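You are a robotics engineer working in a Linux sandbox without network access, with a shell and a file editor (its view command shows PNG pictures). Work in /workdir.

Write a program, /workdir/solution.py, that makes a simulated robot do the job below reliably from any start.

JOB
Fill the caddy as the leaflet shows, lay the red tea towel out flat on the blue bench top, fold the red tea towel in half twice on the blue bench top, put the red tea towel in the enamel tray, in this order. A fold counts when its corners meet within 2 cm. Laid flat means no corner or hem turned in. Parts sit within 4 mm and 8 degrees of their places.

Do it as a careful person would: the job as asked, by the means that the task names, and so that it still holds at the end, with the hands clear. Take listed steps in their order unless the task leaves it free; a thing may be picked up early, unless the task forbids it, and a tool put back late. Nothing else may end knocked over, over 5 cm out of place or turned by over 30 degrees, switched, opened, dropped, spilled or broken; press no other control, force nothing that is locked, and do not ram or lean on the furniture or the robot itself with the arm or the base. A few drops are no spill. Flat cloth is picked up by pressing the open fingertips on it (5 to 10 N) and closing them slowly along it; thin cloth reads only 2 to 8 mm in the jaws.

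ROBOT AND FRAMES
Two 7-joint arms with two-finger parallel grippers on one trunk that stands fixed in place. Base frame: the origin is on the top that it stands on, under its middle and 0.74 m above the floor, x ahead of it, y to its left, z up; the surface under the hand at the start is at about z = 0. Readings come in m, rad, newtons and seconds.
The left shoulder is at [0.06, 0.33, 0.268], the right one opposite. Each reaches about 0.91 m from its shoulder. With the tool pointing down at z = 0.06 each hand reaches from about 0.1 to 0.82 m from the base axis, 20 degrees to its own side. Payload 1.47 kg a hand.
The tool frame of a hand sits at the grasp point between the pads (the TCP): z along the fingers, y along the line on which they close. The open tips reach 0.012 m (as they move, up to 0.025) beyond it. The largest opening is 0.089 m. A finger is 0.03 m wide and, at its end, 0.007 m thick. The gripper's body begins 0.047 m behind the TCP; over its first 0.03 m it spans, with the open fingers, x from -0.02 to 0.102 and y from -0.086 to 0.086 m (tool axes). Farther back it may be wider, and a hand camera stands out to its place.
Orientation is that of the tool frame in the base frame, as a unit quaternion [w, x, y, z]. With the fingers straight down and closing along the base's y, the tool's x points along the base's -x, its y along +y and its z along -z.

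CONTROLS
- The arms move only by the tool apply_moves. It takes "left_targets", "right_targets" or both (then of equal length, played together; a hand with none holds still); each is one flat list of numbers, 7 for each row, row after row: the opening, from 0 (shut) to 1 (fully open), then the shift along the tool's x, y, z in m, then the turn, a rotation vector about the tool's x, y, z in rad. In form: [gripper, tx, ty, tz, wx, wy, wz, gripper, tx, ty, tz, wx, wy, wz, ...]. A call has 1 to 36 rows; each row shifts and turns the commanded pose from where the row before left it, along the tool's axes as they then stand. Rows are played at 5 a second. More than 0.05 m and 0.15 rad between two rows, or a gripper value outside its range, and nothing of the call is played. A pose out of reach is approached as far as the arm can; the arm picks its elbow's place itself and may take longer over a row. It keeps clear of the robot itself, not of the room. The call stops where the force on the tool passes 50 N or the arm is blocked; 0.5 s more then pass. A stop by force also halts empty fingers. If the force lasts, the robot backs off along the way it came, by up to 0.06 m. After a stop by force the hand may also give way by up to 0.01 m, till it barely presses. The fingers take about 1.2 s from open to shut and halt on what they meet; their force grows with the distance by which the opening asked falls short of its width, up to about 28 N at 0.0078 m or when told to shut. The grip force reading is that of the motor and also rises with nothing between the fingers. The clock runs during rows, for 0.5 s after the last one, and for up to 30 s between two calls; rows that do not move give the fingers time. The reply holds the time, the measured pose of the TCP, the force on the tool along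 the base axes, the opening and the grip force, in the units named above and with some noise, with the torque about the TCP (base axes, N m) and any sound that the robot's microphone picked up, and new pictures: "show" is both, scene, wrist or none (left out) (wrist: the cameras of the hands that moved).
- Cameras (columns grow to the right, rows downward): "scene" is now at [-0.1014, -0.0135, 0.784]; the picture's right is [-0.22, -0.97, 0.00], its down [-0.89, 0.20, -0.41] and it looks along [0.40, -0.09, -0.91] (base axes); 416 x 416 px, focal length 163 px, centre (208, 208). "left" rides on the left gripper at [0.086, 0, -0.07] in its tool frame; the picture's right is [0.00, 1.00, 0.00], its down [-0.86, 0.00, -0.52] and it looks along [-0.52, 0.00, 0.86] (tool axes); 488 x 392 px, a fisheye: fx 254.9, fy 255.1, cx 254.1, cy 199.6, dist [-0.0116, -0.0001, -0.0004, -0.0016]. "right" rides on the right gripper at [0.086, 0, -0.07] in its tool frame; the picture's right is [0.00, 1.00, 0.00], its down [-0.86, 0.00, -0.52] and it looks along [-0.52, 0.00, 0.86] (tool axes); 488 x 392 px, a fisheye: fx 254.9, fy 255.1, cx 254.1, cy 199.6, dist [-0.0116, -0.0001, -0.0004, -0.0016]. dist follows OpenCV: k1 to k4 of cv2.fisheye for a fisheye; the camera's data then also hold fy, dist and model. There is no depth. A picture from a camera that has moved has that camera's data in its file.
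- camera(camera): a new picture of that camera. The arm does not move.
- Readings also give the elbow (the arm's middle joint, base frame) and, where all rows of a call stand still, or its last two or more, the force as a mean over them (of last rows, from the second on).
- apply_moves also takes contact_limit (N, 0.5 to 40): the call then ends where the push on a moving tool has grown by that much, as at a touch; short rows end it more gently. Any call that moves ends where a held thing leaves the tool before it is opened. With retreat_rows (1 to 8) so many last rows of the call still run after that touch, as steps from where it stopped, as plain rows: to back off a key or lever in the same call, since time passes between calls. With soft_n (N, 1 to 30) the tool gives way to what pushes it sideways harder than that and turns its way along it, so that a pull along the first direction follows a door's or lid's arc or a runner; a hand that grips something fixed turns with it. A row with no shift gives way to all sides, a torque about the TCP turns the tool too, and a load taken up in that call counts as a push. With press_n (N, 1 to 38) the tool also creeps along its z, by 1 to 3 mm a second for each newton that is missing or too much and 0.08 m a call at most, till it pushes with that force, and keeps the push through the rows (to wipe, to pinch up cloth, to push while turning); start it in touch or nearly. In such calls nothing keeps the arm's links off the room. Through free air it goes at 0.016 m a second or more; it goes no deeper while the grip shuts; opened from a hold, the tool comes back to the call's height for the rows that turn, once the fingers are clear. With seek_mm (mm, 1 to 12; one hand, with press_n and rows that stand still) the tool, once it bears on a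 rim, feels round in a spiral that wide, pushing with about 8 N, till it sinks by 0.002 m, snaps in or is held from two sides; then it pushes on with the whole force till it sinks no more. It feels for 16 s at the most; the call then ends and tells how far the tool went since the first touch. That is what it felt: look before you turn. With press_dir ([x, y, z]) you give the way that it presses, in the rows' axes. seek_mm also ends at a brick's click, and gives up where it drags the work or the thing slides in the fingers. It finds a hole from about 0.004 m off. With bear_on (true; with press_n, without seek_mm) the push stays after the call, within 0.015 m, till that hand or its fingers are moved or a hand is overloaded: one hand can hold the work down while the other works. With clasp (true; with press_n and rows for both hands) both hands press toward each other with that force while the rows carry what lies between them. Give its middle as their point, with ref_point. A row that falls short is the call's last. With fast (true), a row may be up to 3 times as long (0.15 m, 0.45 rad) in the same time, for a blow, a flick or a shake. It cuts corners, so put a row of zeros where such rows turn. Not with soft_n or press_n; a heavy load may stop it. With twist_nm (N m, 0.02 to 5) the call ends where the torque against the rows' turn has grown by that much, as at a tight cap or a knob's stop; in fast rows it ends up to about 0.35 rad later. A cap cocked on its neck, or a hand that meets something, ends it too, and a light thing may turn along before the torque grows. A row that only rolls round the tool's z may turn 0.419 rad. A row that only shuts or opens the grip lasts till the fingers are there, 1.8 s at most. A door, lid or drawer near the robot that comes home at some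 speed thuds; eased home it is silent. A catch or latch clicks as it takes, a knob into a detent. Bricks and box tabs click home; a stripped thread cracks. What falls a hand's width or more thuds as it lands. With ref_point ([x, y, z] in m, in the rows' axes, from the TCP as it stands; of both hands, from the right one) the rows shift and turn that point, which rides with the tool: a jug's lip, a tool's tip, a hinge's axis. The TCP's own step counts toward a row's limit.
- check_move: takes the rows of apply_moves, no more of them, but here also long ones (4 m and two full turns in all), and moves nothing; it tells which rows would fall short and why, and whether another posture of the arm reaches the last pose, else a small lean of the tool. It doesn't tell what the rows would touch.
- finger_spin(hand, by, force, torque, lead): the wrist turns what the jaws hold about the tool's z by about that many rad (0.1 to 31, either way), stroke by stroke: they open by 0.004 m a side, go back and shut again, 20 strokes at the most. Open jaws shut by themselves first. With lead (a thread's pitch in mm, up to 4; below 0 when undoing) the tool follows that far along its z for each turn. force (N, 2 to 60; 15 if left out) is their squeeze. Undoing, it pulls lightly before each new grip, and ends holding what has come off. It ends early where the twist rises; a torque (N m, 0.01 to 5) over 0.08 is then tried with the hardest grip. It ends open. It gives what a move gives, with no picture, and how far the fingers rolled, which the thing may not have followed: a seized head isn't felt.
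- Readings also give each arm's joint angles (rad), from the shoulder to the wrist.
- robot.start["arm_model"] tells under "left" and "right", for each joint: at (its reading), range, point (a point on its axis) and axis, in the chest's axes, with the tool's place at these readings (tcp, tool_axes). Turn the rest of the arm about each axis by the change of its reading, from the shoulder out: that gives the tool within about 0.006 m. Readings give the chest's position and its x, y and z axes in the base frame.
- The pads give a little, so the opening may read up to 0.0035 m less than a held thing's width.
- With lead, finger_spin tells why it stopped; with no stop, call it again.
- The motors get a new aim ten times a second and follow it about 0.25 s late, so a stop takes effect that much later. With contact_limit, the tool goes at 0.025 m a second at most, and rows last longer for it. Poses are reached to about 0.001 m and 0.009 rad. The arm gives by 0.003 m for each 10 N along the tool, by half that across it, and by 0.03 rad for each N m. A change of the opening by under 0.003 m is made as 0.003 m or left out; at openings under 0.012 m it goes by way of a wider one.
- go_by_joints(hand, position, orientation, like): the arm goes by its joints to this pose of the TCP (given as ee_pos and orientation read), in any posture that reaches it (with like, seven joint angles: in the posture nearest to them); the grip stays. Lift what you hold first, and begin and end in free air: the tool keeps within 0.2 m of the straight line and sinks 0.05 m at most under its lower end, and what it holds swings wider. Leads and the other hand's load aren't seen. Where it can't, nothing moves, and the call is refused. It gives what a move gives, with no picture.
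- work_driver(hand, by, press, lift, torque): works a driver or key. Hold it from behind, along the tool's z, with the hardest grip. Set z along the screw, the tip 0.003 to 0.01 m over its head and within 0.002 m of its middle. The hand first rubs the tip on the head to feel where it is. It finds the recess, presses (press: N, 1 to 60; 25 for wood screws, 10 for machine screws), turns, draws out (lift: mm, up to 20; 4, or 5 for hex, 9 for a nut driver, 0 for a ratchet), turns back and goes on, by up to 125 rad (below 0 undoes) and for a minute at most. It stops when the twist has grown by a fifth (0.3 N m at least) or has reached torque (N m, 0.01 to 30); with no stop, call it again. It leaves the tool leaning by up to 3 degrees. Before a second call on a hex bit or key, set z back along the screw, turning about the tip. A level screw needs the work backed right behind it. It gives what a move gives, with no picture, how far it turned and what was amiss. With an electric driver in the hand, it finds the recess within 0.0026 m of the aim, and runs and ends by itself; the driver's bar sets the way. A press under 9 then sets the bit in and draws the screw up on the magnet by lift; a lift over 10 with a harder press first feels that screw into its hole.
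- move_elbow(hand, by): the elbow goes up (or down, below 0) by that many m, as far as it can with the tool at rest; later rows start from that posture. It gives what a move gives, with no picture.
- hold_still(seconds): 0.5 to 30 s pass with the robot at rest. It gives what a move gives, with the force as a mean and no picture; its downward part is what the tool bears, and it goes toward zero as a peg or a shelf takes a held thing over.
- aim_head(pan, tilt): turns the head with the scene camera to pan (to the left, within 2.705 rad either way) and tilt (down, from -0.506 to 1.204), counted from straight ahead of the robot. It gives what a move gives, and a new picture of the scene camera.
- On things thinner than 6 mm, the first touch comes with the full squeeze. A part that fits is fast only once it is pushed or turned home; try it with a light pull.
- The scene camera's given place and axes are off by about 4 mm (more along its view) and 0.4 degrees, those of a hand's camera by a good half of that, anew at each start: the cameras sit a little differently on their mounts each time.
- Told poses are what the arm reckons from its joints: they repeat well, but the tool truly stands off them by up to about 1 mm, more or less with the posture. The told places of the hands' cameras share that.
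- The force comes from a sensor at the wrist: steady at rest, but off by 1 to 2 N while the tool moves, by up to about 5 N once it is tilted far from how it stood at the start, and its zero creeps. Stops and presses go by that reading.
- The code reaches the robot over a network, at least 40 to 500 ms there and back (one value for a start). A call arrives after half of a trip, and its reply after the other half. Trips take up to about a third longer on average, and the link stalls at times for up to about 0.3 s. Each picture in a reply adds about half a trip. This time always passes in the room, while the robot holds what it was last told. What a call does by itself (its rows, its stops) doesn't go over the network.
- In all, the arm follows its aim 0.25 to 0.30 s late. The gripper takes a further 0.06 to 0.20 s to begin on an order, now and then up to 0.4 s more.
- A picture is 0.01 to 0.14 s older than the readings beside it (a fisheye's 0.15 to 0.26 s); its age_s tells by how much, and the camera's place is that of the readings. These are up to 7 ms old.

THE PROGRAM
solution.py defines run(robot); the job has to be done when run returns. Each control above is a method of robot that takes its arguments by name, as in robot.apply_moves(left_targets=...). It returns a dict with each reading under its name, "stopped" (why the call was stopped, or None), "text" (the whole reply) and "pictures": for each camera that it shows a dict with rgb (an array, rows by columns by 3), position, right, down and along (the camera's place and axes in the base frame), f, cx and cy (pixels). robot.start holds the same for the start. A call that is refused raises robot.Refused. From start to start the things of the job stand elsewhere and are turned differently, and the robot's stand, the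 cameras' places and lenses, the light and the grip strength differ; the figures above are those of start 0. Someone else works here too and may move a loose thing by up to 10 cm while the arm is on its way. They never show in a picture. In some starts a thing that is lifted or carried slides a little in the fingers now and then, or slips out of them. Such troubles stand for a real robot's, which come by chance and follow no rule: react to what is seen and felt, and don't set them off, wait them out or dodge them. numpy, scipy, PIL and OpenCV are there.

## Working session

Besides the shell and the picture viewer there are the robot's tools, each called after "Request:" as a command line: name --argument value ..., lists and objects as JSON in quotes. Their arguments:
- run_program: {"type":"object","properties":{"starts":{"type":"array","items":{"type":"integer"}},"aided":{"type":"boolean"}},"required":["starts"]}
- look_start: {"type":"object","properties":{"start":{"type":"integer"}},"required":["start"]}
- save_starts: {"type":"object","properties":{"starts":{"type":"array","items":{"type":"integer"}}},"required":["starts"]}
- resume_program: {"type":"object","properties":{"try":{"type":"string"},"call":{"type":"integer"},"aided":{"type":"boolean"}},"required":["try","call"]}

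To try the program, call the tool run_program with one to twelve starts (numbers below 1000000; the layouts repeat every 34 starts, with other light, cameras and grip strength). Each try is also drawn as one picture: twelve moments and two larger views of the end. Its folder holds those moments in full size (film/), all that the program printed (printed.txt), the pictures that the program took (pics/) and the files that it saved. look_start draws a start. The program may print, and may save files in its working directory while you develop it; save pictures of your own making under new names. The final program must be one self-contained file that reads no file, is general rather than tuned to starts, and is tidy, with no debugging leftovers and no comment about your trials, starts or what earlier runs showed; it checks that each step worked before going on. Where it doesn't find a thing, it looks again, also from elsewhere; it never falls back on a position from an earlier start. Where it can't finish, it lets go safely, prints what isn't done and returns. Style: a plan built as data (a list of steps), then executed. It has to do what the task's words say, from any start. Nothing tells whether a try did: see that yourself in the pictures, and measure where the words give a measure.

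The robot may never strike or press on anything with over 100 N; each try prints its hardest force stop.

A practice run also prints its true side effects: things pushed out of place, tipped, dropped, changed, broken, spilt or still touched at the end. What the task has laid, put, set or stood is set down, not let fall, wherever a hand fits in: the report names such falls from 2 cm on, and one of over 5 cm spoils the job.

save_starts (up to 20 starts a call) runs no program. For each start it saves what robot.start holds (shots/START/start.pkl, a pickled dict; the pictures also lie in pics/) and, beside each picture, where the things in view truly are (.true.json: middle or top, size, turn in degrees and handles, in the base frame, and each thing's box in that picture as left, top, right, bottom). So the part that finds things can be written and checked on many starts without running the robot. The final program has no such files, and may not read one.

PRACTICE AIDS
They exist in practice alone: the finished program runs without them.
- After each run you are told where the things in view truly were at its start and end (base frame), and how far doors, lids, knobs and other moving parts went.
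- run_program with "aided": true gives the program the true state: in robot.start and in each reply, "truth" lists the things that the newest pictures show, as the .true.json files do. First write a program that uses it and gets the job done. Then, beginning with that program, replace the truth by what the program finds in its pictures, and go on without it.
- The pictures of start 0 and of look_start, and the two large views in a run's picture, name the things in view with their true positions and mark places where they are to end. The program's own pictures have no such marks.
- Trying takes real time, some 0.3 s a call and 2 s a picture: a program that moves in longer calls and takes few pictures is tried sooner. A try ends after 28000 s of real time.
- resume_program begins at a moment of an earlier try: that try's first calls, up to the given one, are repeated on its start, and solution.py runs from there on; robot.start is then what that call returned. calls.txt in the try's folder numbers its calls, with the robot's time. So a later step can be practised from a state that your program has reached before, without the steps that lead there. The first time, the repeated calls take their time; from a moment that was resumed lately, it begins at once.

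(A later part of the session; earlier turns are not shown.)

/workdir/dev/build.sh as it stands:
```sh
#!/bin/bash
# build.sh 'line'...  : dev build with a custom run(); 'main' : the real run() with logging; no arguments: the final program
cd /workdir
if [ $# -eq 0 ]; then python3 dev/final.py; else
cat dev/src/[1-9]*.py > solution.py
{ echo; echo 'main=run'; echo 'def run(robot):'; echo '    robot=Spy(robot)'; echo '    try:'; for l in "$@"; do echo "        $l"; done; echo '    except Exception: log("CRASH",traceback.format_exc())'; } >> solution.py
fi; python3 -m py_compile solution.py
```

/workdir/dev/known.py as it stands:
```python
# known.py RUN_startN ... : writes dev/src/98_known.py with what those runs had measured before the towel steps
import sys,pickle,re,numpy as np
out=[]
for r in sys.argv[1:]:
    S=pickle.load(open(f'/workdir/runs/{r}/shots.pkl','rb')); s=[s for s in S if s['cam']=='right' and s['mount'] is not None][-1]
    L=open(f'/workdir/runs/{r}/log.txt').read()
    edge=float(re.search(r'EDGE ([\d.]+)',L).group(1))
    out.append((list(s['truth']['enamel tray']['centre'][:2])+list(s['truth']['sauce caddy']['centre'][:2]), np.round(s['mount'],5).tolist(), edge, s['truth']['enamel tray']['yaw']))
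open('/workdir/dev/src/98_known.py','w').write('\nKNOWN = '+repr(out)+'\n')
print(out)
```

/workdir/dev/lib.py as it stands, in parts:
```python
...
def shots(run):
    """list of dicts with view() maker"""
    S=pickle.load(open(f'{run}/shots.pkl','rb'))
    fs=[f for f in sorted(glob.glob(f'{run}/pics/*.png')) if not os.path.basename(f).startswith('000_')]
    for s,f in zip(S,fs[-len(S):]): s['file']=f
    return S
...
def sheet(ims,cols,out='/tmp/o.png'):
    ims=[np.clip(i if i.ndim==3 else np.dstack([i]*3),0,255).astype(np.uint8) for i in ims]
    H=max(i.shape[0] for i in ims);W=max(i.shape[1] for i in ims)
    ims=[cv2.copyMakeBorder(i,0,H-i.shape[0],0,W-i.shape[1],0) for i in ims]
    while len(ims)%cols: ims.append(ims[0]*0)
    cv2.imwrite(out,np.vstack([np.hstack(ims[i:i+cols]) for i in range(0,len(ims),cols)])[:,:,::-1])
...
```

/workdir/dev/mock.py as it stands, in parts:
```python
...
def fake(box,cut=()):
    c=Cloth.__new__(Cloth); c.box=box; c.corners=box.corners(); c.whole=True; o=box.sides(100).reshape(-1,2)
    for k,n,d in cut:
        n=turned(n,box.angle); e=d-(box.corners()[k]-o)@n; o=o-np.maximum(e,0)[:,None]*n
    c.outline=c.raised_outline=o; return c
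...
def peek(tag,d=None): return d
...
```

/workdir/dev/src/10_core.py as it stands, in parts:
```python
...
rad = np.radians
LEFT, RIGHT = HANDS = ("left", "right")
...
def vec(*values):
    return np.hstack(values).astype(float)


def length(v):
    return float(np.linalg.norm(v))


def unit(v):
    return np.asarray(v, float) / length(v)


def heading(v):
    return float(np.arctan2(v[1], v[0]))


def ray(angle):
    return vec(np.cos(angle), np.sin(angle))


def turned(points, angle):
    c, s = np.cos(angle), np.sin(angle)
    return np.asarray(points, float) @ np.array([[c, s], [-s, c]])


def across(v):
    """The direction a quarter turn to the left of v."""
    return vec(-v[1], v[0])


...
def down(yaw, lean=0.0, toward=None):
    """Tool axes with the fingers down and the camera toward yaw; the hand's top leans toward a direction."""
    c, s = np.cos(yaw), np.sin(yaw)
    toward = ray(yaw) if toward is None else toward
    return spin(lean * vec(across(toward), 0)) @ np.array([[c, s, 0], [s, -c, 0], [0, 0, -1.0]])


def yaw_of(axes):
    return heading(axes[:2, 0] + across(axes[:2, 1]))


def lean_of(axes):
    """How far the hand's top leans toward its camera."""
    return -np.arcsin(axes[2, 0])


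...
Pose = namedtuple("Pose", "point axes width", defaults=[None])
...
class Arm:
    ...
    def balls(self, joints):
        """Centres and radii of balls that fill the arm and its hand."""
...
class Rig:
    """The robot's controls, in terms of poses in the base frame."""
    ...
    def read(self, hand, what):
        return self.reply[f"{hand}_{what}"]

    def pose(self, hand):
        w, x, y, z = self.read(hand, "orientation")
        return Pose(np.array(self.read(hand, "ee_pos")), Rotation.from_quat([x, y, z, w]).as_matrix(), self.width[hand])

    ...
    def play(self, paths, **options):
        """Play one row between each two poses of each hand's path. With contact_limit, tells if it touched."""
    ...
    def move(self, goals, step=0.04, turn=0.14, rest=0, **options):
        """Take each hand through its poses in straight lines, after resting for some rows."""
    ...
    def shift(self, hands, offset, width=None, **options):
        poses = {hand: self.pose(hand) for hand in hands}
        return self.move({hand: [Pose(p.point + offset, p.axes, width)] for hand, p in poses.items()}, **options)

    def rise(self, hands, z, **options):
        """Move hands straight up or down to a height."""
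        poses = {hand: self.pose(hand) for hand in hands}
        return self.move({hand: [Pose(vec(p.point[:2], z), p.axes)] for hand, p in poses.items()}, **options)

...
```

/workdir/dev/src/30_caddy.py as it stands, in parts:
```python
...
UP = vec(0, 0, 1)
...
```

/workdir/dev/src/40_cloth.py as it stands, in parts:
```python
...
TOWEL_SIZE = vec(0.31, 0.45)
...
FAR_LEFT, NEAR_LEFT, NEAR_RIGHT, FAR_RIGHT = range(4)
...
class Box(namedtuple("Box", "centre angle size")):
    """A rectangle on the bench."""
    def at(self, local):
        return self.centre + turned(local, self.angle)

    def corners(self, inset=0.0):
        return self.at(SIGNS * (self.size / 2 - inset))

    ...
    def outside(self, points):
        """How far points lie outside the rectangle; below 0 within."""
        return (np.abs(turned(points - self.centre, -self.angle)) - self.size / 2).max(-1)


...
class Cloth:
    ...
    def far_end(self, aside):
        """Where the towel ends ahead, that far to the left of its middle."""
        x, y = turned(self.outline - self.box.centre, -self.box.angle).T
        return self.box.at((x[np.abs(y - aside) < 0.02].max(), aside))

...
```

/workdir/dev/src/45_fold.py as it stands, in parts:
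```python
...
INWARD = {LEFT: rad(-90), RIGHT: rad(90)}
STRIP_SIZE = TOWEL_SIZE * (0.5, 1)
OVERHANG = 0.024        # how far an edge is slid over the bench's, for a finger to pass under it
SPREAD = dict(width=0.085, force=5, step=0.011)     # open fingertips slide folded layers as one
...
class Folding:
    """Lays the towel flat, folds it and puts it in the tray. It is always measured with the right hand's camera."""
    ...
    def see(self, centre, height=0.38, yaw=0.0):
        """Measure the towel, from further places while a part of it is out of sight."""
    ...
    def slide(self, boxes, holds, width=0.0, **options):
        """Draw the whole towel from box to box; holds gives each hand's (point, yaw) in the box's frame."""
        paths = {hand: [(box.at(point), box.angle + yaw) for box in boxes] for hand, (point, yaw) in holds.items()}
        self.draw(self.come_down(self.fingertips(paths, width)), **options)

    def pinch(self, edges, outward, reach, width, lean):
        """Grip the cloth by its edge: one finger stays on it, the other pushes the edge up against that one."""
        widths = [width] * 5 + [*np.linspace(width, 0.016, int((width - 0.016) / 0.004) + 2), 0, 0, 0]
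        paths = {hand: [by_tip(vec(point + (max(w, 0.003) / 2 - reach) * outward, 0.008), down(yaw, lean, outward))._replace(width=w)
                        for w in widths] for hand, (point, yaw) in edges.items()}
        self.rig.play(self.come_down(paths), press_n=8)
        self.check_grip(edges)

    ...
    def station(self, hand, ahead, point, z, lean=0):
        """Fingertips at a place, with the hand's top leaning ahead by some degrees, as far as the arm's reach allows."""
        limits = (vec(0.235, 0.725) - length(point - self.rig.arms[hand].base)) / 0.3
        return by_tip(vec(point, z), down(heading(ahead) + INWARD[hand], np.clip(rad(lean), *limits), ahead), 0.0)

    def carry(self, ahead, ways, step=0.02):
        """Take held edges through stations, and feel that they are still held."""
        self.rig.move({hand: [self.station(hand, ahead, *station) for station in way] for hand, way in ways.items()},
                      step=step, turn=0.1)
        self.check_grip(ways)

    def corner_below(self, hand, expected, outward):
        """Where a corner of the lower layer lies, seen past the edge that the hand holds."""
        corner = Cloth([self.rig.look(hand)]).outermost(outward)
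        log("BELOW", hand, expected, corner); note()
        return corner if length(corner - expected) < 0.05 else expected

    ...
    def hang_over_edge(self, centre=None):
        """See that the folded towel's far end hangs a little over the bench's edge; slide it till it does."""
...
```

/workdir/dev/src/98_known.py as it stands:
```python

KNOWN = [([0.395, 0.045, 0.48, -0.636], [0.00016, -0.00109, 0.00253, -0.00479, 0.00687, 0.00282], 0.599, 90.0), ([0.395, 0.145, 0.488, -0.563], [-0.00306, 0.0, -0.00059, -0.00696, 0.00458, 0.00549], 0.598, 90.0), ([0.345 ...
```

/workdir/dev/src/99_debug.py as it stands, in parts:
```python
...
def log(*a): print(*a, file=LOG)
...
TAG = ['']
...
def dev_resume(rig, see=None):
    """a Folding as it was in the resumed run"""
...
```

```bash
cd /workdir && cat > dev/ed.py <<'EOF'
def sub(f,a,b,n=1):
    f='/workdir/dev/src/'+{'core':'10_core','view':'20_view','caddy':'30_caddy','fill':'35_fill','cloth':'40_cloth','fold':'45_fold','main':'90_main','debug':'99_debug'}[f]+'.py'
    s=open(f).read(); assert s.count(a)>=1,(f,a); open(f,'w').write(s.replace(a,b,n))
EOF
cd dev && python3 - <<'EOF'
from ed import sub
sub('fold','''        """Draw a left and a right corner to their places: the two that lie closest together for their kind, or else farthest off."""
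        now, inward = self.cloth.corners, goal.corners(0.03) - goal.corners()
        ways = goal.corners() - now

        def need(pair):
            return (ways[pair[0]] - ways[pair[1]]) @ unit(now[pair[0]] - now[pair[1]]) / 2 + max(length(ways[end]) for end in pair)

        pair = max(product((FAR_LEFT, NEAR_LEFT), (FAR_RIGHT, NEAR_RIGHT)), key=need)
        log("SQUARE", pair)
''','''        """Draw two corners to their places: those of a side that falls short, or else the one farthest off and its opposite."""
        now, inward = self.cloth.corners, goal.corners(0.03) - goal.corners()
        sides = {pair: length(now[pair[0]] - now[pair[1]]) for pair in ((FAR_LEFT, FAR_RIGHT), (NEAR_LEFT, NEAR_RIGHT))}
        pair = min(sides, key=sides.get)
        if sides[pair] > TOWEL_SIZE[1] - 0.04:
            pair = (NEAR_LEFT, FAR_RIGHT) if np.linalg.norm(now - goal.corners(), axis=1).argmax() % 2 else (FAR_LEFT, NEAR_RIGHT)
        log("SQUARE", pair)
''')
sub('core',"from itertools import product\n","")
sub('fold',"OVERHANG = 0.024        # how far an edge is slid over the bench's, for a finger to pass under it\n","")
sub('fold',"self.tray = self.edge = self.cloth = None","self.tray = self.edge = self.cloth = self.overhanging = None")
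sub('fold','''    def hang_over_edge(self, centre=None):
        """See that the folded towel's far end hangs a little over the bench's edge; slide it till it does."""
        for _ in range(3):
            cloth = self.see(self.cloth.box.centre if centre is None else centre, 0.32, rad(90))
            box, out = cloth.box, cloth.far_end(0)[0] - self.edge - OVERHANG
            log("OUT %.3f" % out, cloth.corners[[FAR_LEFT, FAR_RIGHT], 0] - self.edge - OVERHANG, "%.1f" % np.degrees(box.angle))
            if -0.005 < out < 0.012 and abs(box.angle) < rad(8):
                return
            if self.tray.outside(cloth.outline).min() < 0:
                break
            self.slide([box, Box(box.centre - (out - 0.003, 0), 0.0, box.size)],
                       {RIGHT: ((box.size[0] / 2 - 0.12, 0), INWARD[RIGHT])}, **SPREAD)
''','''    def hang_over_edge(self):
        """Slide the folded towel till its far end hangs over the bench's edge as wished; that end droops, so go by the other."""
        goal = self.overhanging
        for _ in range(4):
            box = self.see(goal.centre, 0.32, rad(90)).box
            out = self.cloth.end(-1)[0] - (goal.centre[0] - goal.size[0] / 2)
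            log("OUT %.3f" % out, "far %.3f" % (self.cloth.end(1)[0] - self.edge), "%.1f" % np.degrees(box.angle))
            if -0.006 < out < 0.008 and abs(box.angle) < rad(8):
                return
            if self.tray.outside(self.cloth.outline).min() < 0:
                break
            self.slide([box, Box(box.centre - (out + 0.002 * np.sign(out), 0), 0.0, box.size)],
                       {RIGHT: ((box.size[0] / 2 - 0.12, 0), INWARD[RIGHT])}, **SPREAD)
''')
sub('fold','''        end = vec(self.edge + OVERHANG - TOWEL_SIZE[1] / 2, min(self.tray.centre[1] - 0.22, -0.14))
''','''        end = vec(self.edge + 0.017 - STRIP_SIZE[1] / 2, min(self.tray.centre[1] - 0.22, -0.14))
        self.overhanging = Box(end, 0.0, STRIP_SIZE[::-1])
''')
sub('fold',"STRIP_SIZE = TOWEL_SIZE * (0.5, 1)","STRIP_SIZE = vec(0.155, 0.457)")
sub('fold','''        self.hang_over_edge(end)

    def fold_across''','''        self.hang_over_edge()

    def fold_across''')
sub('fold','''        end = vec(self.edge + OVERHANG + 0.004 - box.size[0] / 2, middle[1])
        way = [Box(centre, angle, box.size) for centre, angle in ((middle, box.angle), (middle, rad(90)), (middle, rad(180)), (end, rad(180)))]
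''','''        size = vec(length(self.cloth.end(1) - self.cloth.end(-1)), box.size[1])
        self.overhanging = Box(vec(self.edge + 0.025 - size[0] / 2, middle[1]), 0.0, size)
        way = [Box(centre, angle, size) for centre, angle in (
            (middle, box.angle), (middle, rad(90)), (middle, rad(180)), (self.overhanging.centre + (0.005, 0), rad(180)))]
''')
sub('fold',"        self.hang_over_edge(end)\n","        self.hang_over_edge()\n")
sub('fold',"start = self.cloth.far_end(side)","start = self.cloth.end(1) + side * across(ahead)")
sub('cloth','''    def far_end(self, aside):
        """Where the towel ends ahead, that far to the left of its middle."""
        x, y = turned(self.outline - self.box.centre, -self.box.angle).T
        return self.box.at((x[np.abs(y - aside) < 0.02].max(), aside))
''','''    def end(self, sign):
        """The middle of the towel's far (1) or near (-1) end."""
        x, y = turned(self.outline - self.box.centre, -self.box.angle).T
        return self.box.at((np.median(x[(np.abs(y) < 0.04) & (x * sign > 0)]), 0))
''')
# release / let_go: straighten the hand on the way up
sub('core','''    def let_go(self, hands):''','''    def withdraw(self, hand):
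        """Lift an empty hand clear and set it upright; close to its base it stays lower, for its elbow's sake."""
        point, axes, _ = self.pose(hand)
        top = 0.2 if length(point[:2] - self.arms[hand].base) > 0.3 or point[1] < -0.5 else 0.09
        self.move({hand: [Pose(vec(point[:2], z), turn) for z, turn in (
            (max(point[2], min(point[2] + 0.06, top)), axes), (max(point[2], top), down(yaw_of(axes), max(lean_of(axes), 0))))]})

    def let_go(self, hands):''')
sub('core','''            point = self.pose(hand).point
            self.rise([hand], max(point[2], 0.2 if length(point[:2] - self.arms[hand].base) > 0.3 or point[1] < -0.5 else 0.09))''','''            self.withdraw(hand)''')
sub('fill','''        self.rig.rise([RIGHT], 0.2)

    def set_down''','''        self.rig.withdraw(RIGHT)

    def set_down''')
sub('fill',"if cdist([wrist], balls[:, :3]).min() > 0.17:","if cdist([wrist], balls[:, :3]).min() > 0.17 and length(wrist[:2] - base) > 0.24:")
EOF
cd ..; python3 dev/known.py 071_start30 071_start16 071_start27 071_start19 >/dev/null; grep -n "^STEP fold the towel in half call" runs/071_start{30,16,27,19}/log.txt; sed -n '/^STEP fold the towel in half call/,/^STEP turn/p' runs/071_start30/log.txt | cut -c1-150
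```

```text
runs/071_start30/log.txt:286:STEP fold the towel in half call 180
runs/071_start16/log.txt:237:STEP fold the towel in half call 152
runs/071_start27/log.txt:250:STEP fold the towel in half call 158
runs/071_start19/log.txt:235:STEP fold the towel in half call 150
STEP fold the towel in half call 180
  #181 go_by r [0.5562, -0.5135, 0.1196] F [0.3, -0.2, -0.1] w 0.0 22.2 t 386.3 elb [ 0.2  -0.38  0.53]
  #182 go_by l [0.5634, -0.0926, 0.1202] F [-0.1, 0.0, -0.4] w 0.0 22.2 t 389.9 elb [0.25 0.18 0.44]
  #183 apply l [0.5619, -0.0945, 0.034] F [-0.2, -0.1, -0.2] w 0.0448 0.1 t 392.5 elb [0.26 0.17 0.41]
  #183 apply r [0.5556, -0.513, 0.0343] F [0.4, 0.1, -0.1] w 0.0443 0.1 t 392.5 elb [ 0.23 -0.4   0.5 ]
  #184 apply l [0.5442, -0.0957, 0.0271] F [2.0, 0.0, 7.3] w 0.0019 10.6 t 396.7 elb [0.25 0.17 0.42]
  #184 apply r [0.5366, -0.5128, 0.0261] F [1.5, 0.3, 7.1] w 0.0041 3.2 t 396.7 elb [ 0.22 -0.39  0.51]
GRIP [0.0019, 0.0041]
  #185 apply l [0.3535, -0.0934, 0.0771] F [-0.1, 0.1, -0.1] w 0.0019 10.8 t 401.0 elb [0.14 0.21 0.53]
  #185 apply r [0.3485, -0.5166, 0.0788] F [0.4, 0.4, 0.2] w 0.0024 28.0 t 401.0 elb [ 0.05 -0.33  0.57]
GRIP [0.0019, 0.0024]
  #186 pic 35 left
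BELOW left [ 0.262 -0.079] [ 0.269 -0.087]
TOWEL fold the towel in half  [[355, -81, 63], [265, -79, 1], [250, -532, 7], [351, -533, 54]] open 0.58 top 0.07 gaps 01 109 32 111 | 03 452 12 453 0
  #187 pic 36 right
BELOW right [ 0.256 -0.533] [ 0.249 -0.534]
TOWEL fold the towel in half  [[355, -81, 63], [265, -79, 1], [250, -532, 7], [351, -533, 54]] open 0.58 top 0.07 gaps 01 109 32 111 | 03 452 12 453 0
  #188 apply l [0.2958, -0.102, 0.0365] F [0.1, 0.3, -0.3] w 0.0019 10.6 t 404.6 elb [0.13 0.2  0.52]
  #188 apply r [0.2755, -0.5195, 0.0372] F [0.6, 0.1, 0.2] w 0.0024 28.1 t 404.6 elb [ 0.04 -0.34  0.57]
GRIP [0.0019, 0.0024]
  #189 apply l [0.2802, -0.1019, 0.0371] F [0.1, 0.4, -0.2] w 0.0597 0.1 t 406.8 elb [0.12 0.2  0.53]
  #189 apply r [0.2607, -0.5193, 0.0372] F [0.5, 0.0, 0.2] w 0.0597 0.0 t 406.8 elb [ 0.03 -0.33  0.56]
  #190 apply l [0.2799, -0.1023, 0.077] F [0.2, 0.7, -0.7] w 0.0597 0.0 t 408.4 elb [0.11 0.22 0.54]
  #190 apply r [0.2603, -0.5195, 0.0774] F [0.3, -0.2, 0.4] w 0.0597 0.1 t 408.4 elb [-0.02 -0.28  0.55]
  #191 pic 37 right
TOWEL fold the towel in half unhand [[289, -87, 5], [269, -84, 1], [222, -533, 8], [255, -536, 18]] open 0.54 top 0.018 gaps 01 20 32 34 | 03 450 12 4
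  #192 apply l [0.2793, -0.1015, 0.0312] F [-0.1, 0.0, -0.4] w 0.0 21.9 t 411.6 elb [0.14 0.2  0.52]
  #192 apply r [0.2595, -0.5189, 0.0305] F [0.3, 0.0, -0.1] w 0.0 21.9 t 411.6 elb [ 0.06 -0.33  0.57]
  #193 apply l [0.2802, -0.1035, 0.0264] F [-0.7, 2.4, 8.5] w 0.0 22.3 t 413.4 elb [0.14 0.19 0.52]
  #193 apply r [0.2604, -0.5197, 0.0265] F [-0.2, 2.3, 9.4] w 0.0 22.7 t 413.4 elb [ 0.06 -0.34  0.57]
  #194 apply l [0.279, -0.1015, 0.0546] F [0.1, -0.5, -0.6] w 0.0 22.0 t 414.6 elb [0.13 0.21 0.53]
  #194 apply r [0.2591, -0.5183, 0.0564] F [0.2, 0.2, 0.1] w 0.0 22.4 t 414.6 elb [ 0.03 -0.31  0.56]
  #195 pic 38 right
TOWEL fold the towel in half pat1 [[289, -87, 4], [269, -85, 1], [222, -533, 8], [249, -535, 14]] open 0.54 top 0.017 gaps 01 20 32 27 | 03 449 12 450
  #196 apply l [0.2732, -0.0927, 0.0321] F [0.0, 0.3, 0.1] w 0.0 21.8 t 417.2 elb [0.14 0.2  0.53]
  #196 apply r [0.254, -0.5303, 0.0316] F [-0.1, 0.2, 0.3] w 0.0 22.4 t 417.2 elb [ 0.06 -0.34  0.57]
  #197 apply l [0.2741, -0.0945, 0.0259] F [-1.8, 1.8, 10.9] w 0.0 22.0 t 421.4 elb [0.14 0.2  0.52]
  #197 apply r [0.2547, -0.5308, 0.0268] F [-0.7, 0.2, 5.7] w 0.0 23.0 t 421.4 elb [ 0.06 -0.34  0.57]
  #198 apply l [0.2731, -0.0919, 0.0545] F [-0.1, 0.1, -0.2] w 0.0 21.8 t 422.7 elb [0.13 0.22 0.53]
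  #198 apply r [0.2534, -0.5299, 0.0558] F [0.2, 0.2, 0.0] w 0.0 22.5 t 422.7 elb [ 0.03 -0.31  0.56]
  #199 pic 39 right
TOWEL fold the towel in half pat2 [[289, -87, 4], [270, -86, 1], [222, -533, 5], [249, -535, 14]] open 0.54 top 0.017 gaps 01 19 32 28 | 03 449 12 449
  #200 apply l [0.2731, -0.0925, 0.2001] F [-0.2, 0.1, 0.1] w 0.0 21.9 t 425.1 elb [0.09 0.27 0.56]
  #201 go_by l [0.3299, 0.4995, 0.2005] F [-0.1, -0.1, -0.4] w 0.0 21.8 t 428.1 elb [-0.02  0.28  0.55]
  #202 apply r [0.4135, -0.3046, 0.1998] F [0.3, -0.1, 0.2] w 0.0 22.7 t 431.1 elb [ 0.   -0.3   0.56]
  #203 go_by r [0.426, -0.3057, 0.3103] F [0.3, 0.3, 0.2] w 0.0 22.3 t 434.1 elb [-0.   -0.33  0.56]
  #204 pic 40 right
  #205 go_by r [0.3996, -0.1924, 0.3097] F [0.6, 0.0, 0.3] w 0.0 22.7 t 437.6 elb [ 0.   -0.35  0.56]
  #206 pic 41 right
TOWEL fold the towel in half  [[289, -87, 4], [270, -86, 1], [222, -533, 5], [249, -535, 14]] open 0.54 top 0.017 gaps 01 19 32 28 | 03 449 12 449 02 
  SEEN True [ 0.3284 -0.3278] -6.5 [0.1702 0.4688] [[429, -107], [273, -88], [222, -533], [376, -571]]
STEP turn the folded towel to the bench's edge call 206
```

```bash
cd /workdir && cat > dev/crop.py <<'EOF'
# crop.py run:i,j+... cols x0,y0,x1,y1 scale : raw pictures by shot number
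exec(open('/workdir/dev/lib.py').read())
x0,y0,x1,y1=eval(sys.argv[3]); k=float(sys.argv[4]); ims=[]
for spec in sys.argv[1].split('+'):
    run,idx=spec.split(':'); S=shots('runs/'+run)
    for i in eval(idx+','): ims.append(cv2.resize(cv2.imread(S[i]['file'])[y0:y1,x0:x1,::-1],None,fx=k,fy=k,interpolation=cv2.INTER_CUBIC))
sheet(ims,int(sys.argv[2]))
EOF
python3 dev/crop.py 071_start30:35,36,37,38 4 150,130,360,330 1.9
```

```text
(no output)
```

View /tmp/o.png

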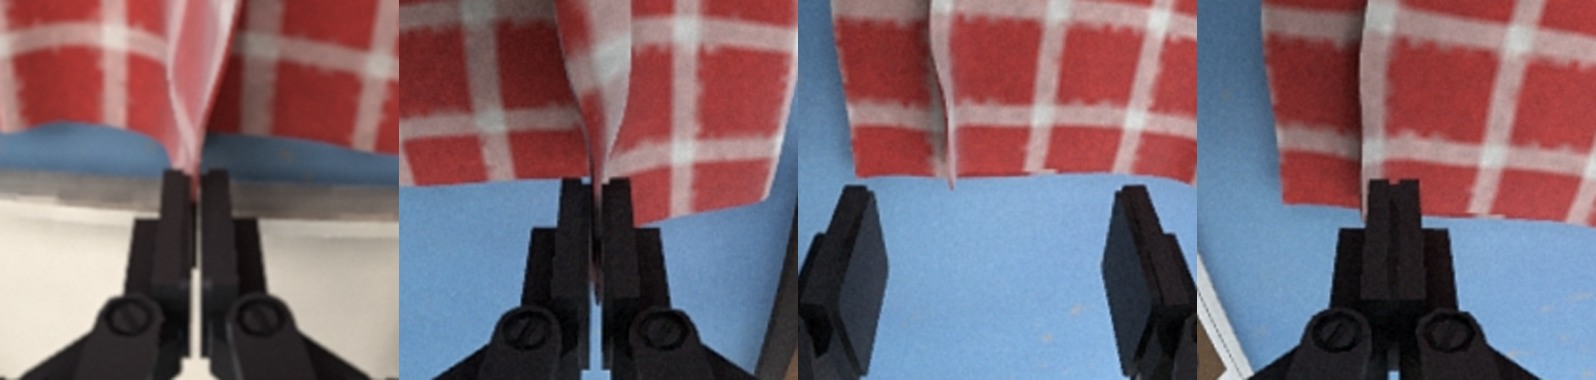

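```bash
cd /workdir && cat > dev/f2.py <<'EOF'
import sys,re,glob,ast,numpy as np
for d in sorted(glob.glob('/workdir/runs/%s_start*'%sys.argv[1])):
    L=open(d+'/log.txt').read()
    i=L.rfind('STEP fold the towel in half call')
    if i<0: continue
    pre=L[:i]; L=L[i:]
    T=lambda s:[np.array(ast.literal_eval(m)) for m in re.findall(r'TOWEL .*? (\[\[.*?\]\])',s)]
    c0=T(pre)[-1]; seen=np.array(ast.literal_eval(re.findall(r'SEEN .* (\[\[.*\]\])',pre)[-1])); ts=T(L)
    for h,(top,low) in (('l',(0,1)),('r',(3,2))):
        P=[1000*np.array(ast.literal_eval(m[0])) for m in re.findall(r'apply %s (\[.*?\]) F (\[.*?\]) w ([\d.]+)'%h,L)]
        W=[float(m) for m in re.findall(r'apply %s .* w ([\d.]+)'%h,L)]
        B=re.search(r'BELOW %s\w+ \[.*?\] \[(.*?)\]'%h,L); B=1000*np.array(B[1].split(),float)
        f=lambda v:' '.join('%3d'%round(x) for x in v)
        print(d[-2:],h,'seenerr',f(seen[top]-c0[top,:2]),'| edge-tip',f(c0[top,:2]-P[1][:2]),'w%.1f'%(1000*W[2]),'| held',f(ts[0][top]-P[2]-(3,0,-26)),'| belowerr',f(B-ts[0][low,:2]),'| lowmove',f((ts[2][low]-ts[0][low])[:2]),'| unhand',f(ts[2][top]-P[3]*(1,1,0)-(4.5,0,0)),'| pat',f(ts[3][top]-P[3]*(1,1,0)-(4.5,0,0)))
EOF
python3 dev/f2.py 071 | sort -k2,2 -s
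```

```text
11 l seenerr  -1  -7 | edge-tip  29  22 w2.4 | held   1  21   5 | belowerr   1  -2 | lowmove   0  -2 | unhand -26  17  15 | pat -31  17  10
12 l seenerr  -5  -2 | edge-tip  33  19 w2.3 | held   0  12   9 | belowerr   3  -3 | lowmove   2   1 | unhand -39  17  11 | pat -39  17  10
16 l seenerr  -3  -4 | edge-tip  31  20 w8.8 | held   0   9  24 | belowerr   4  -3 | lowmove   2  -2 | unhand -24  13   6 | pat -24  13   3
19 l seenerr  -2  -5 | edge-tip  30  20 w2.6 | held   1  18   4 | belowerr   0   0 | lowmove   1  -3 | unhand -27  13  17 | pat -32  14  12
t2 l seenerr  -2  -7 | edge-tip  31  24 w3.2 | held   1  18   1 | belowerr  -2  -2 | lowmove -13  -1 | unhand -30  21  17 | pat -37  22   9
20 l seenerr  -2  -1 | edge-tip  32  18 w3.0 | held  -2   5  23 | belowerr   4  -2 | lowmove   1  -5 | unhand -30  15   6 | pat -30  16   3
23 l seenerr  -2  -5 | edge-tip  30  22 w2.9 | held   0  22   4 | belowerr   3  -3 | lowmove   0   0 | unhand -21  21  16 | pat -28  22  11
27 l seenerr  -4  -3 | edge-tip  33  20 w3.5 | held   0  19   4 | belowerr  -3   0 | lowmove   0   0 | unhand -47  13   9 | pat -48  12  10
30 l seenerr   0  -4 | edge-tip  29  21 w1.9 | held  -2  12  12 | belowerr   4  -8 | lowmove   4  -5 | unhand -11  15   5 | pat -11  15   4
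t4 l seenerr  -5  -4 | edge-tip  34  19 w2.7 | held   0  16   3 | belowerr   4  -4 | lowmove   1  -2 | unhand -18  15  18 | pat -27  16  12
t7 l seenerr  -2  -4 | edge-tip  30  21 w2.4 | held   1  19   4 | belowerr   1  -1 | lowmove   1  -2 | unhand -26  16  16 | pat -32  16  11
11 r seenerr  -5   1 | edge-tip  33 -16 w3.7 | held  12  -5  -1 | belowerr   1   1 | lowmove  -6   0 | unhand -30 -11  18 | pat -35 -13  10
12 r seenerr  -4   6 | edge-tip  32 -20 w2.3 | held   0 -19   1 | belowerr  -6  -5 | lowmove -13   6 | unhand -26  -6  21 | pat -33  -8  17
16 r seenerr  -4   5 | edge-tip  33 -19 w2.4 | held   0 -17   2 | belowerr   2   3 | lowmove -18   0 | unhand -28 -16  19 | pat -37 -16  14
19 r seenerr  -4   4 | edge-tip  32 -19 w2.6 | held   0 -15   2 | belowerr  -3  -6 | lowmove -18   0 | unhand -25 -14  21 | pat -35 -15  15
t2 r seenerr  -6   0 | edge-tip  34 -15 w2.8 | held   0 -11   4 | belowerr   1   3 | lowmove   0   6 | unhand -29  -2  18 | pat -37  -2  12
20 r seenerr  -1   5 | edge-tip  30 -20 w3.3 | held  -1 -18   1 | belowerr  -4  -6 | lowmove -13  -3 | unhand -24 -12  20 | pat -35 -12  15
23 r seenerr  -5   1 | edge-tip  32 -16 w8.0 | held   2 -11  13 | belowerr   2   2 | lowmove  -1   0 | unhand -32 -13  15 | pat -36 -13   9
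27 r seenerr  -5   5 | edge-tip  33 -22 w2.4 | held   0 -15   1 | belowerr   0   2 | lowmove -10   2 | unhand -34 -14  18 | pat -35 -14  18
30 r seenerr  -3   3 | edge-tip  31 -18 w2.4 | held   0 -16   1 | belowerr  -1  -2 | lowmove -28  -1 | unhand -25 -16  18 | pat -31 -16  14
t4 r seenerr  -5   2 | edge-tip  34 -17 w2.0 | held  -4  -7  28 | belowerr   0   1 | lowmove -12  -1 | unhand -35 -13   3 | pat -36 -13   3
t7 r seenerr  -5   5 | edge-tip  33 -20 w2.4 | held   0 -18   2 | belowerr  -2  -1 | lowmove -17   1 | unhand -31 -16  19 | pat -39 -16  15
```

```bash
cd /workdir && cat > dev/src/97_exp.py <<'EOF'

def exp_fold(self, land=((0.95, 0.012), (1, 0.012)), reach=0.033, off=0.031, lean=-10, width=0.06, follow=0.25, peeks=True, pat=((0.032, 0.05), (0.032, 0.016), (0.01, 0.005))):
    box, corners = self.cloth.box, self.cloth.corners
    ahead = ray(box.angle)
    inward = {hand: ray(box.angle + INWARD[hand]) for hand in HANDS}
    far = {LEFT: corners[FAR_LEFT], RIGHT: corners[FAR_RIGHT]}
    near = {LEFT: corners[NEAR_LEFT], RIGHT: corners[NEAR_RIGHT]}
    def arc(hands, *stations):
        ends = {hand: np.array([far[hand] - reach * ahead, near[hand] + off * ahead]) + 0.015 * inward[hand] for hand in hands}
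        self.carry(ahead, {hand: [((1 - share, share) @ ends[hand], z, lean * share) for share, z in stations] for hand in hands})
    self.pinch({hand: (far[hand] + 0.015 * inward[hand], heading(inward[hand])) for hand in HANDS}, ahead, reach, 0.045, rad(1.5))
    arc(HANDS, (0, 0.022), (0.07, 0.042), (0.24, 0.072), (0.43, 0.1), (0.52, 0.1), (0.73, 0.056))
    near = {hand: self.corner_below(hand, near[hand], -ahead - 0.6 * inward[hand]) for hand in HANDS}
    for st in land:
        arc(HANDS, st)
        if peeks: peek('land')
    poses = {hand: self.rig.pose(hand) for hand in HANDS}
    self.rig.play({hand: [Pose(pose.point + vec(-ahead * w * follow, 0), pose.axes, w)
                          for w in (0, 0, *np.linspace(0.013, width, 4), width)] for hand, pose in poses.items()})
    if peeks: peek('opened')
    self.rig.shift(HANDS, 0.04 * UP, step=0.014); peek('unhand')
    spots = {hand: near[hand] + 0.015 * inward[hand] for hand in HANDS}
    self.rig.move({hand: [self.station(hand, ahead, point + out * ahead, z) for out, z in pat] for hand, point in spots.items()}, step=0.012)
    self.rig.shift(spots, 0, rest=3, press_n=6)
    self.rig.rise(spots, 0.06); peek('pat')
def exp1(robot, **kw):
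    w = dev_resume(Rig(robot)); TAG[0] = 'x'
    w.see(vec(w.edge - .186, w.tray.centre[1] - .35)); exp_fold(w, **kw)
EOF
dev/build.sh 'exp1(robot, land=((0.85,0.032),(0.95, 0.012), (1, 0.012)))'
cat > dev/x.sh <<'EOF'
#!/bin/bash
# the TOWEL lines of the newest run
for d in $(ls -d /workdir/runs/${1:-$(ls /workdir/runs | tail -1 | cut -c1-3)}_*); do grep "^TOWEL\|^GRIP\|CRASH\|Failed\|^OUT\|^RIM" $d/log.txt | sed 's/^TOWEL x* *//; s/, /,/g; s/ open / o/; s/ top / t/' | cut -c1-${2:-125} | uniq; done
EOF
chmod +x dev/x.sh
```

```text
(no output)
```

Request:
resume_program --try "071_start30" --call 180 --aided true

```text
start 30: the program ran to its end; ended at 425 s after 23 calls; force stops 0; side effects: none; picture: runs/072_start30/film.png
truly, at the start (base frame, m): sauce caddy middle [0.513, -0.635, 0.017], turned 94.0 degrees; tomato sauce bottle middle [0.349, -0.544, 0.065], turned -131.0 degrees; mustard bottle middle [0.248, -0.613, 0.065], turned 166.0 degrees; relish bottle middle [0.283, -0.691, 0.065], turned -81.0 degrees; salt pot middle [0.432, -0.825, 0.035], turned 125.0 degrees; pepper pot middle [0.366, -0.624, 0.035], turned -82.0 degrees; herb pot middle [0.382, -0.702, 0.035], turned 155.0 degrees; red tea towel middle [0.377, -0.287, 0.003], its own corners [[0.45, -0.245, 0.002], [0.192, -0.085, 0.004], [0.365, -0.313, 0.002], [0.557, -0.491, 0.004]], 72% lying open; blue bench top top [0.24, -0.3, 0.0], turned 90.0 degrees; towel tray top [0.395, 0.045, 0.004], turned 90.0 degrees; leaflet middle [0.087, -0.652, 0.133], turned 91.0 degrees; enamel tray middle [0.395, 0.045, 0.015], turned 90.0 degrees
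truly, at the end (base frame, m): sauce caddy middle [0.513, -0.635, 0.017], turned 94.0 degrees; tomato sauce bottle middle [0.489, -0.699, 0.073], turned -128.0 degrees; mustard bottle middle [0.483, -0.639, 0.073], turned 169.0 degrees; relish bottle middle [0.48, -0.574, 0.073], turned -77.0 degrees; pepper pot middle [0.545, -0.634, 0.043], turned -33.0 degrees; herb pot middle [0.54, -0.571, 0.043], turned -155.0 degrees; red tea towel middle [0.33, -0.319, 0.003], its own corners [[0.269, -0.085, 0.003], [0.265, -0.082, 0.001], [0.233, -0.533, 0.004], [0.251, -0.535, 0.015]], 52% lying open; blue bench top top [0.24, -0.3, 0.0], turned 90.0 degrees; towel tray top [0.395, 0.045, 0.004], turned 90.0 degrees; enamel tray middle [0.395, 0.045, 0.015], turned 90.0 degrees; leaflet middle [0.087, -0.652, 0.133], turned 91.0 degrees
```

```bash
cd /workdir; dev/x.sh
```

```text
[[573,-75,7],[259,-76,1],[258,-531,8],[568,-531,1]] o1.0 t0.008 gaps 01 314 32 310 | 03 456 12 455 02 554 13 550
GRIP [0.0019,0.0035]
GRIP [0.0019,0.0024]
[[354,-80,78],[262,-78,1],[253,-531,8],[351,-532,53]] o0.56 t0.078 gaps 01 119 32 107 | 03 452 12 453 02 467 13 465
GRIP [0.0019,0.0024]
land [[330,-86,59],[263,-81,1],[247,-533,7],[321,-536,34]] o0.55 t0.059 gaps 01 88 32 78 | 03 450 12 452 02 457 13 459
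GRIP [0.0019,0.0024]
land [[305,-86,39],[264,-82,1],[241,-534,7],[296,-535,13]] o0.53 t0.039 gaps 01 56 32 55 | 03 449 12 452 02 453 13 454
GRIP [0.0019,0.0024]
land [[293,-87,40],[265,-82,1],[233,-532,7],[285,-536,13]] o0.52 t0.04 gaps 01 48 32 52 | 03 449 12 451 02 450 13 454
opened [[269,-85,3],[265,-82,1],[234,-532,9],[259,-535,20]] o0.52 t0.02 gaps 01 5 32 27 | 03 450 12 451 02 448 13 453
unhand [[269,-85,3],[265,-82,1],[234,-532,9],[259,-535,20]] o0.52 t0.02 gaps 01 5 32 27 | 03 450 12 451 02 448 13 453
pat [[269,-85,3],[265,-82,1],[233,-533,4],[251,-535,15]] o0.52 t0.017 gaps 01 5 32 21 | 03 450 12 452 02 449 13 453
```

```bash
cd /workdir && sed -i 's/def exp_fold(self, land=/def exp_fold(self, up=((0, 0.022), (0.07, 0.042), (0.24, 0.072), (0.43, 0.1), (0.52, 0.1), (0.73, 0.056)), land=/; s/    arc(HANDS, (0, 0.022), .*/    arc(HANDS, *up)/' dev/src/97_exp.py && dev/build.sh 'exp1(robot, up=((0, 0.022), (0.07, 0.042), (0.24, 0.075), (0.45, 0.112), (0.56, 0.116), (0.75, 0.088)), land=((0.9,0.052),(0.98, 0.028), (1, 0.012)), reach=0.035, off=0.034)'
```

```text
(no output)
```

Request:
resume_program --try "071_start30" --call 180 --aided true

```text
start 30: the program ran to its end; ended at 425 s after 23 calls; force stops 0; side effects: none; picture: runs/073_start30/film.png
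truly, at the start (base frame, m): sauce caddy middle [0.513, -0.635, 0.017], turned 94.0 degrees; tomato sauce bottle middle [0.349, -0.544, 0.065], turned -131.0 degrees; mustard bottle middle [0.248, -0.613, 0.065], turned 166.0 degrees; relish bottle middle [0.283, -0.691, 0.065], turned -81.0 degrees; salt pot middle [0.432, -0.825, 0.035], turned 125.0 degrees; pepper pot middle [0.366, -0.624, 0.035], turned -82.0 degrees; herb pot middle [0.382, -0.702, 0.035], turned 155.0 degrees; red tea towel middle [0.377, -0.287, 0.003], its own corners [[0.45, -0.245, 0.002], [0.192, -0.085, 0.004], [0.365, -0.313, 0.002], [0.557, -0.491, 0.004]], 72% lying open; blue bench top top [0.24, -0.3, 0.0], turned 90.0 degrees; towel tray top [0.395, 0.045, 0.004], turned 90.0 degrees; leaflet middle [0.087, -0.652, 0.133], turned 91.0 degrees; enamel tray middle [0.395, 0.045, 0.015], turned 90.0 degrees
truly, at the end (base frame, m): sauce caddy middle [0.513, -0.635, 0.017], turned 94.0 degrees; tomato sauce bottle middle [0.489, -0.699, 0.073], turned -128.0 degrees; mustard bottle middle [0.483, -0.639, 0.073], turned 169.0 degrees; relish bottle middle [0.48, -0.574, 0.073], turned -77.0 degrees; pepper pot middle [0.545, -0.634, 0.043], turned -33.0 degrees; herb pot middle [0.54, -0.571, 0.043], turned -155.0 degrees; red tea towel middle [0.333, -0.324, 0.003], its own corners [[0.255, -0.097, 0.003], [0.255, -0.092, 0.001], [0.255, -0.546, 0.001], [0.26, -0.542, 0.003]], 52% lying open; blue bench top top [0.24, -0.3, 0.0], turned 90.0 degrees; towel tray top [0.395, 0.045, 0.004], turned 90.0 degrees; enamel tray middle [0.395, 0.045, 0.015], turned 90.0 degrees; leaflet middle [0.087, -0.652, 0.133], turned 91.0 degrees
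```

```bash
cd /workdir; dev/x.sh
```

```text
[[573,-75,7],[259,-76,1],[258,-531,8],[568,-531,1]] o1.0 t0.008 gaps 01 314 32 310 | 03 456 12 455 02 554 13 550
GRIP [0.0051,0.0041]
GRIP [0.0016,0.0027]
[[353,-82,95],[257,-86,1],[261,-541,4],[344,-510,112]] o0.55 t0.112 gaps 01 134 32 139 | 03 428 12 455 02 476 13 446
GRIP [0.0016,0.0027]
land [[318,-96,65],[258,-89,1],[258,-543,4],[315,-518,80]] o0.53 t0.08 gaps 01 88 32 98 | 03 422 12 454 02 455 13 439
GRIP [0.0016,0.0027]
land [[298,-98,41],[259,-90,1],[255,-545,4],[296,-519,55]] o0.52 t0.055 gaps 01 56 32 70 | 03 421 12 455 02 450 13 433
GRIP [0.0016,0.0027]
land [[294,-98,24],[254,-91,1],[255,-545,4],[291,-519,39]] o0.52 t0.039 gaps 01 46 32 56 | 03 421 12 454 02 449 13 431
opened [[265,-96,13],[254,-91,1],[255,-545,1],[260,-538,4]] o0.52 t0.016 gaps 01 17 32 9 | 03 442 12 454 02 449 13 447
unhand [[265,-96,13],[254,-91,1],[255,-545,1],[260,-538,4]] o0.52 t0.016 gaps 01 17 32 9 | 03 442 12 454 02 449 13 447
pat [[255,-97,3],[255,-92,1],[255,-546,1],[260,-542,3]] o0.52 t0.017 gaps 01 5 32 6 | 03 445 12 454 02 449 13 450
```

```bash
cd /workdir/dev && python3 - <<'EOF'
from ed import sub
sub('fold',"[far[hand] - 0.033 * ahead, near[hand] + 0.031 * ahead]","[far[hand] - 0.035 * ahead, near[hand] + 0.034 * ahead]")
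sub('fold',"ahead, 0.033, 0.045, rad(1.5))","ahead, 0.035, 0.047, rad(1.5))")
sub('fold',"(0.24, 0.072), (0.43, 0.1), (0.52, 0.1), (0.73, 0.056))","(0.24, 0.075), (0.45, 0.112), (0.56, 0.116), (0.75, 0.088))")
sub('fold',"arc(HANDS, (0.95, 0.012), (1, 0.012))","arc(HANDS, (0.9, 0.052), (0.98, 0.028), (1, 0.012))")
EOF
cd ..; mv dev/src/97_exp.py dev/exp_fold1.py; cat > dev/src/97_exp.py <<'EOF'

_pat = Folding.pat
def pat(self, spots, ahead):
    peek('unhand'); _pat(self, spots, ahead)
Folding.pat = pat
EOF
sed -i 's/c=Cloth.__new__(Cloth); c.box=box;/c=Cloth.__new__(Cloth); c.box=box;/' dev/mock.py; python3 dev/mock.py 0 7 16 23 31 33 | head -5; dev/build.sh 'main(robot)'
cat > dev/sum.py <<'EOF'
# one line per start of a batch
import sys,re,glob,ast,numpy as np
for d in sorted(glob.glob('/workdir/runs/%s_start*'%sys.argv[1]),key=lambda s:int(s.split('start')[1])):
    L=open(d+'/log.txt').read()
    def last(tag):
        m=re.findall(r'TOWEL %s  (\[\[.*?\]\]) open ([\d.]+) top ([\d.]+)'%tag,L)
        return (np.array(ast.literal_eval(m[-1][0])),m[-1][1],m[-1][2]) if m else None
    gap=lambda c:max(np.linalg.norm(a-b) for a in c for b in c)
    o=[d.split('start')[1]]
    f=last('lay the towel out flat')
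    if f: o.append('flat %s/%s n%d'%(f[1],f[2],L.count('SQUARE')))
    f=last('fold the towel in half')
    if f: o.append('f1 %s %s'%(f[0][0]-f[0][1],f[0][3]-f[0][2]))
    o.append('out '+','.join(re.findall(r'OUT (\S+)',L)).replace('0.0',''))
    f=last('fold the towel in half again')
    if f: o.append('f2 %d'%gap(f[0]))
    f=last('put the towel in the tray')
    if f: o.append('end %d top %s rim %s g %s'%(gap(f[0]),f[2],re.findall(r'RIM (\S+)',L)[-1:],re.findall(r'GRIP \[(\S+)\]',L)[-1]))
    o+=[x[:70] for x in re.findall(r'^(?:TROUBLE|RETRY|CRASH|FAILED).*',L,re.M)]
    print(re.sub(r'\[ +','[',re.sub(' +',' ',' | '.join(o))))
EOF
python3 dev/sum.py 071 | head -4
```

```text
2 | flat 1.0/0.007 n2 | f1 [5 4 10] [-4 10 11] | out -05,-17,-16 | FAILED Traceback (most recent call last):
4 | flat 1.0/0.012 n3 | f1 [7 1 10] [7 3 2] | out -05,-17,-17 | FAILED Traceback (most recent call last):
6 | out | TROUBLE stopped in row 6 (right hand): the held thing left the tool; t | TROUBLE the arms have no room for a move | FAILED Traceback (most recent call last):
7 | flat 1.0/0.01 n2 | f1 [-2 3 10] [8 -5 12] | out -06,-17,-21 | FAILED Traceback (most recent call last):
```

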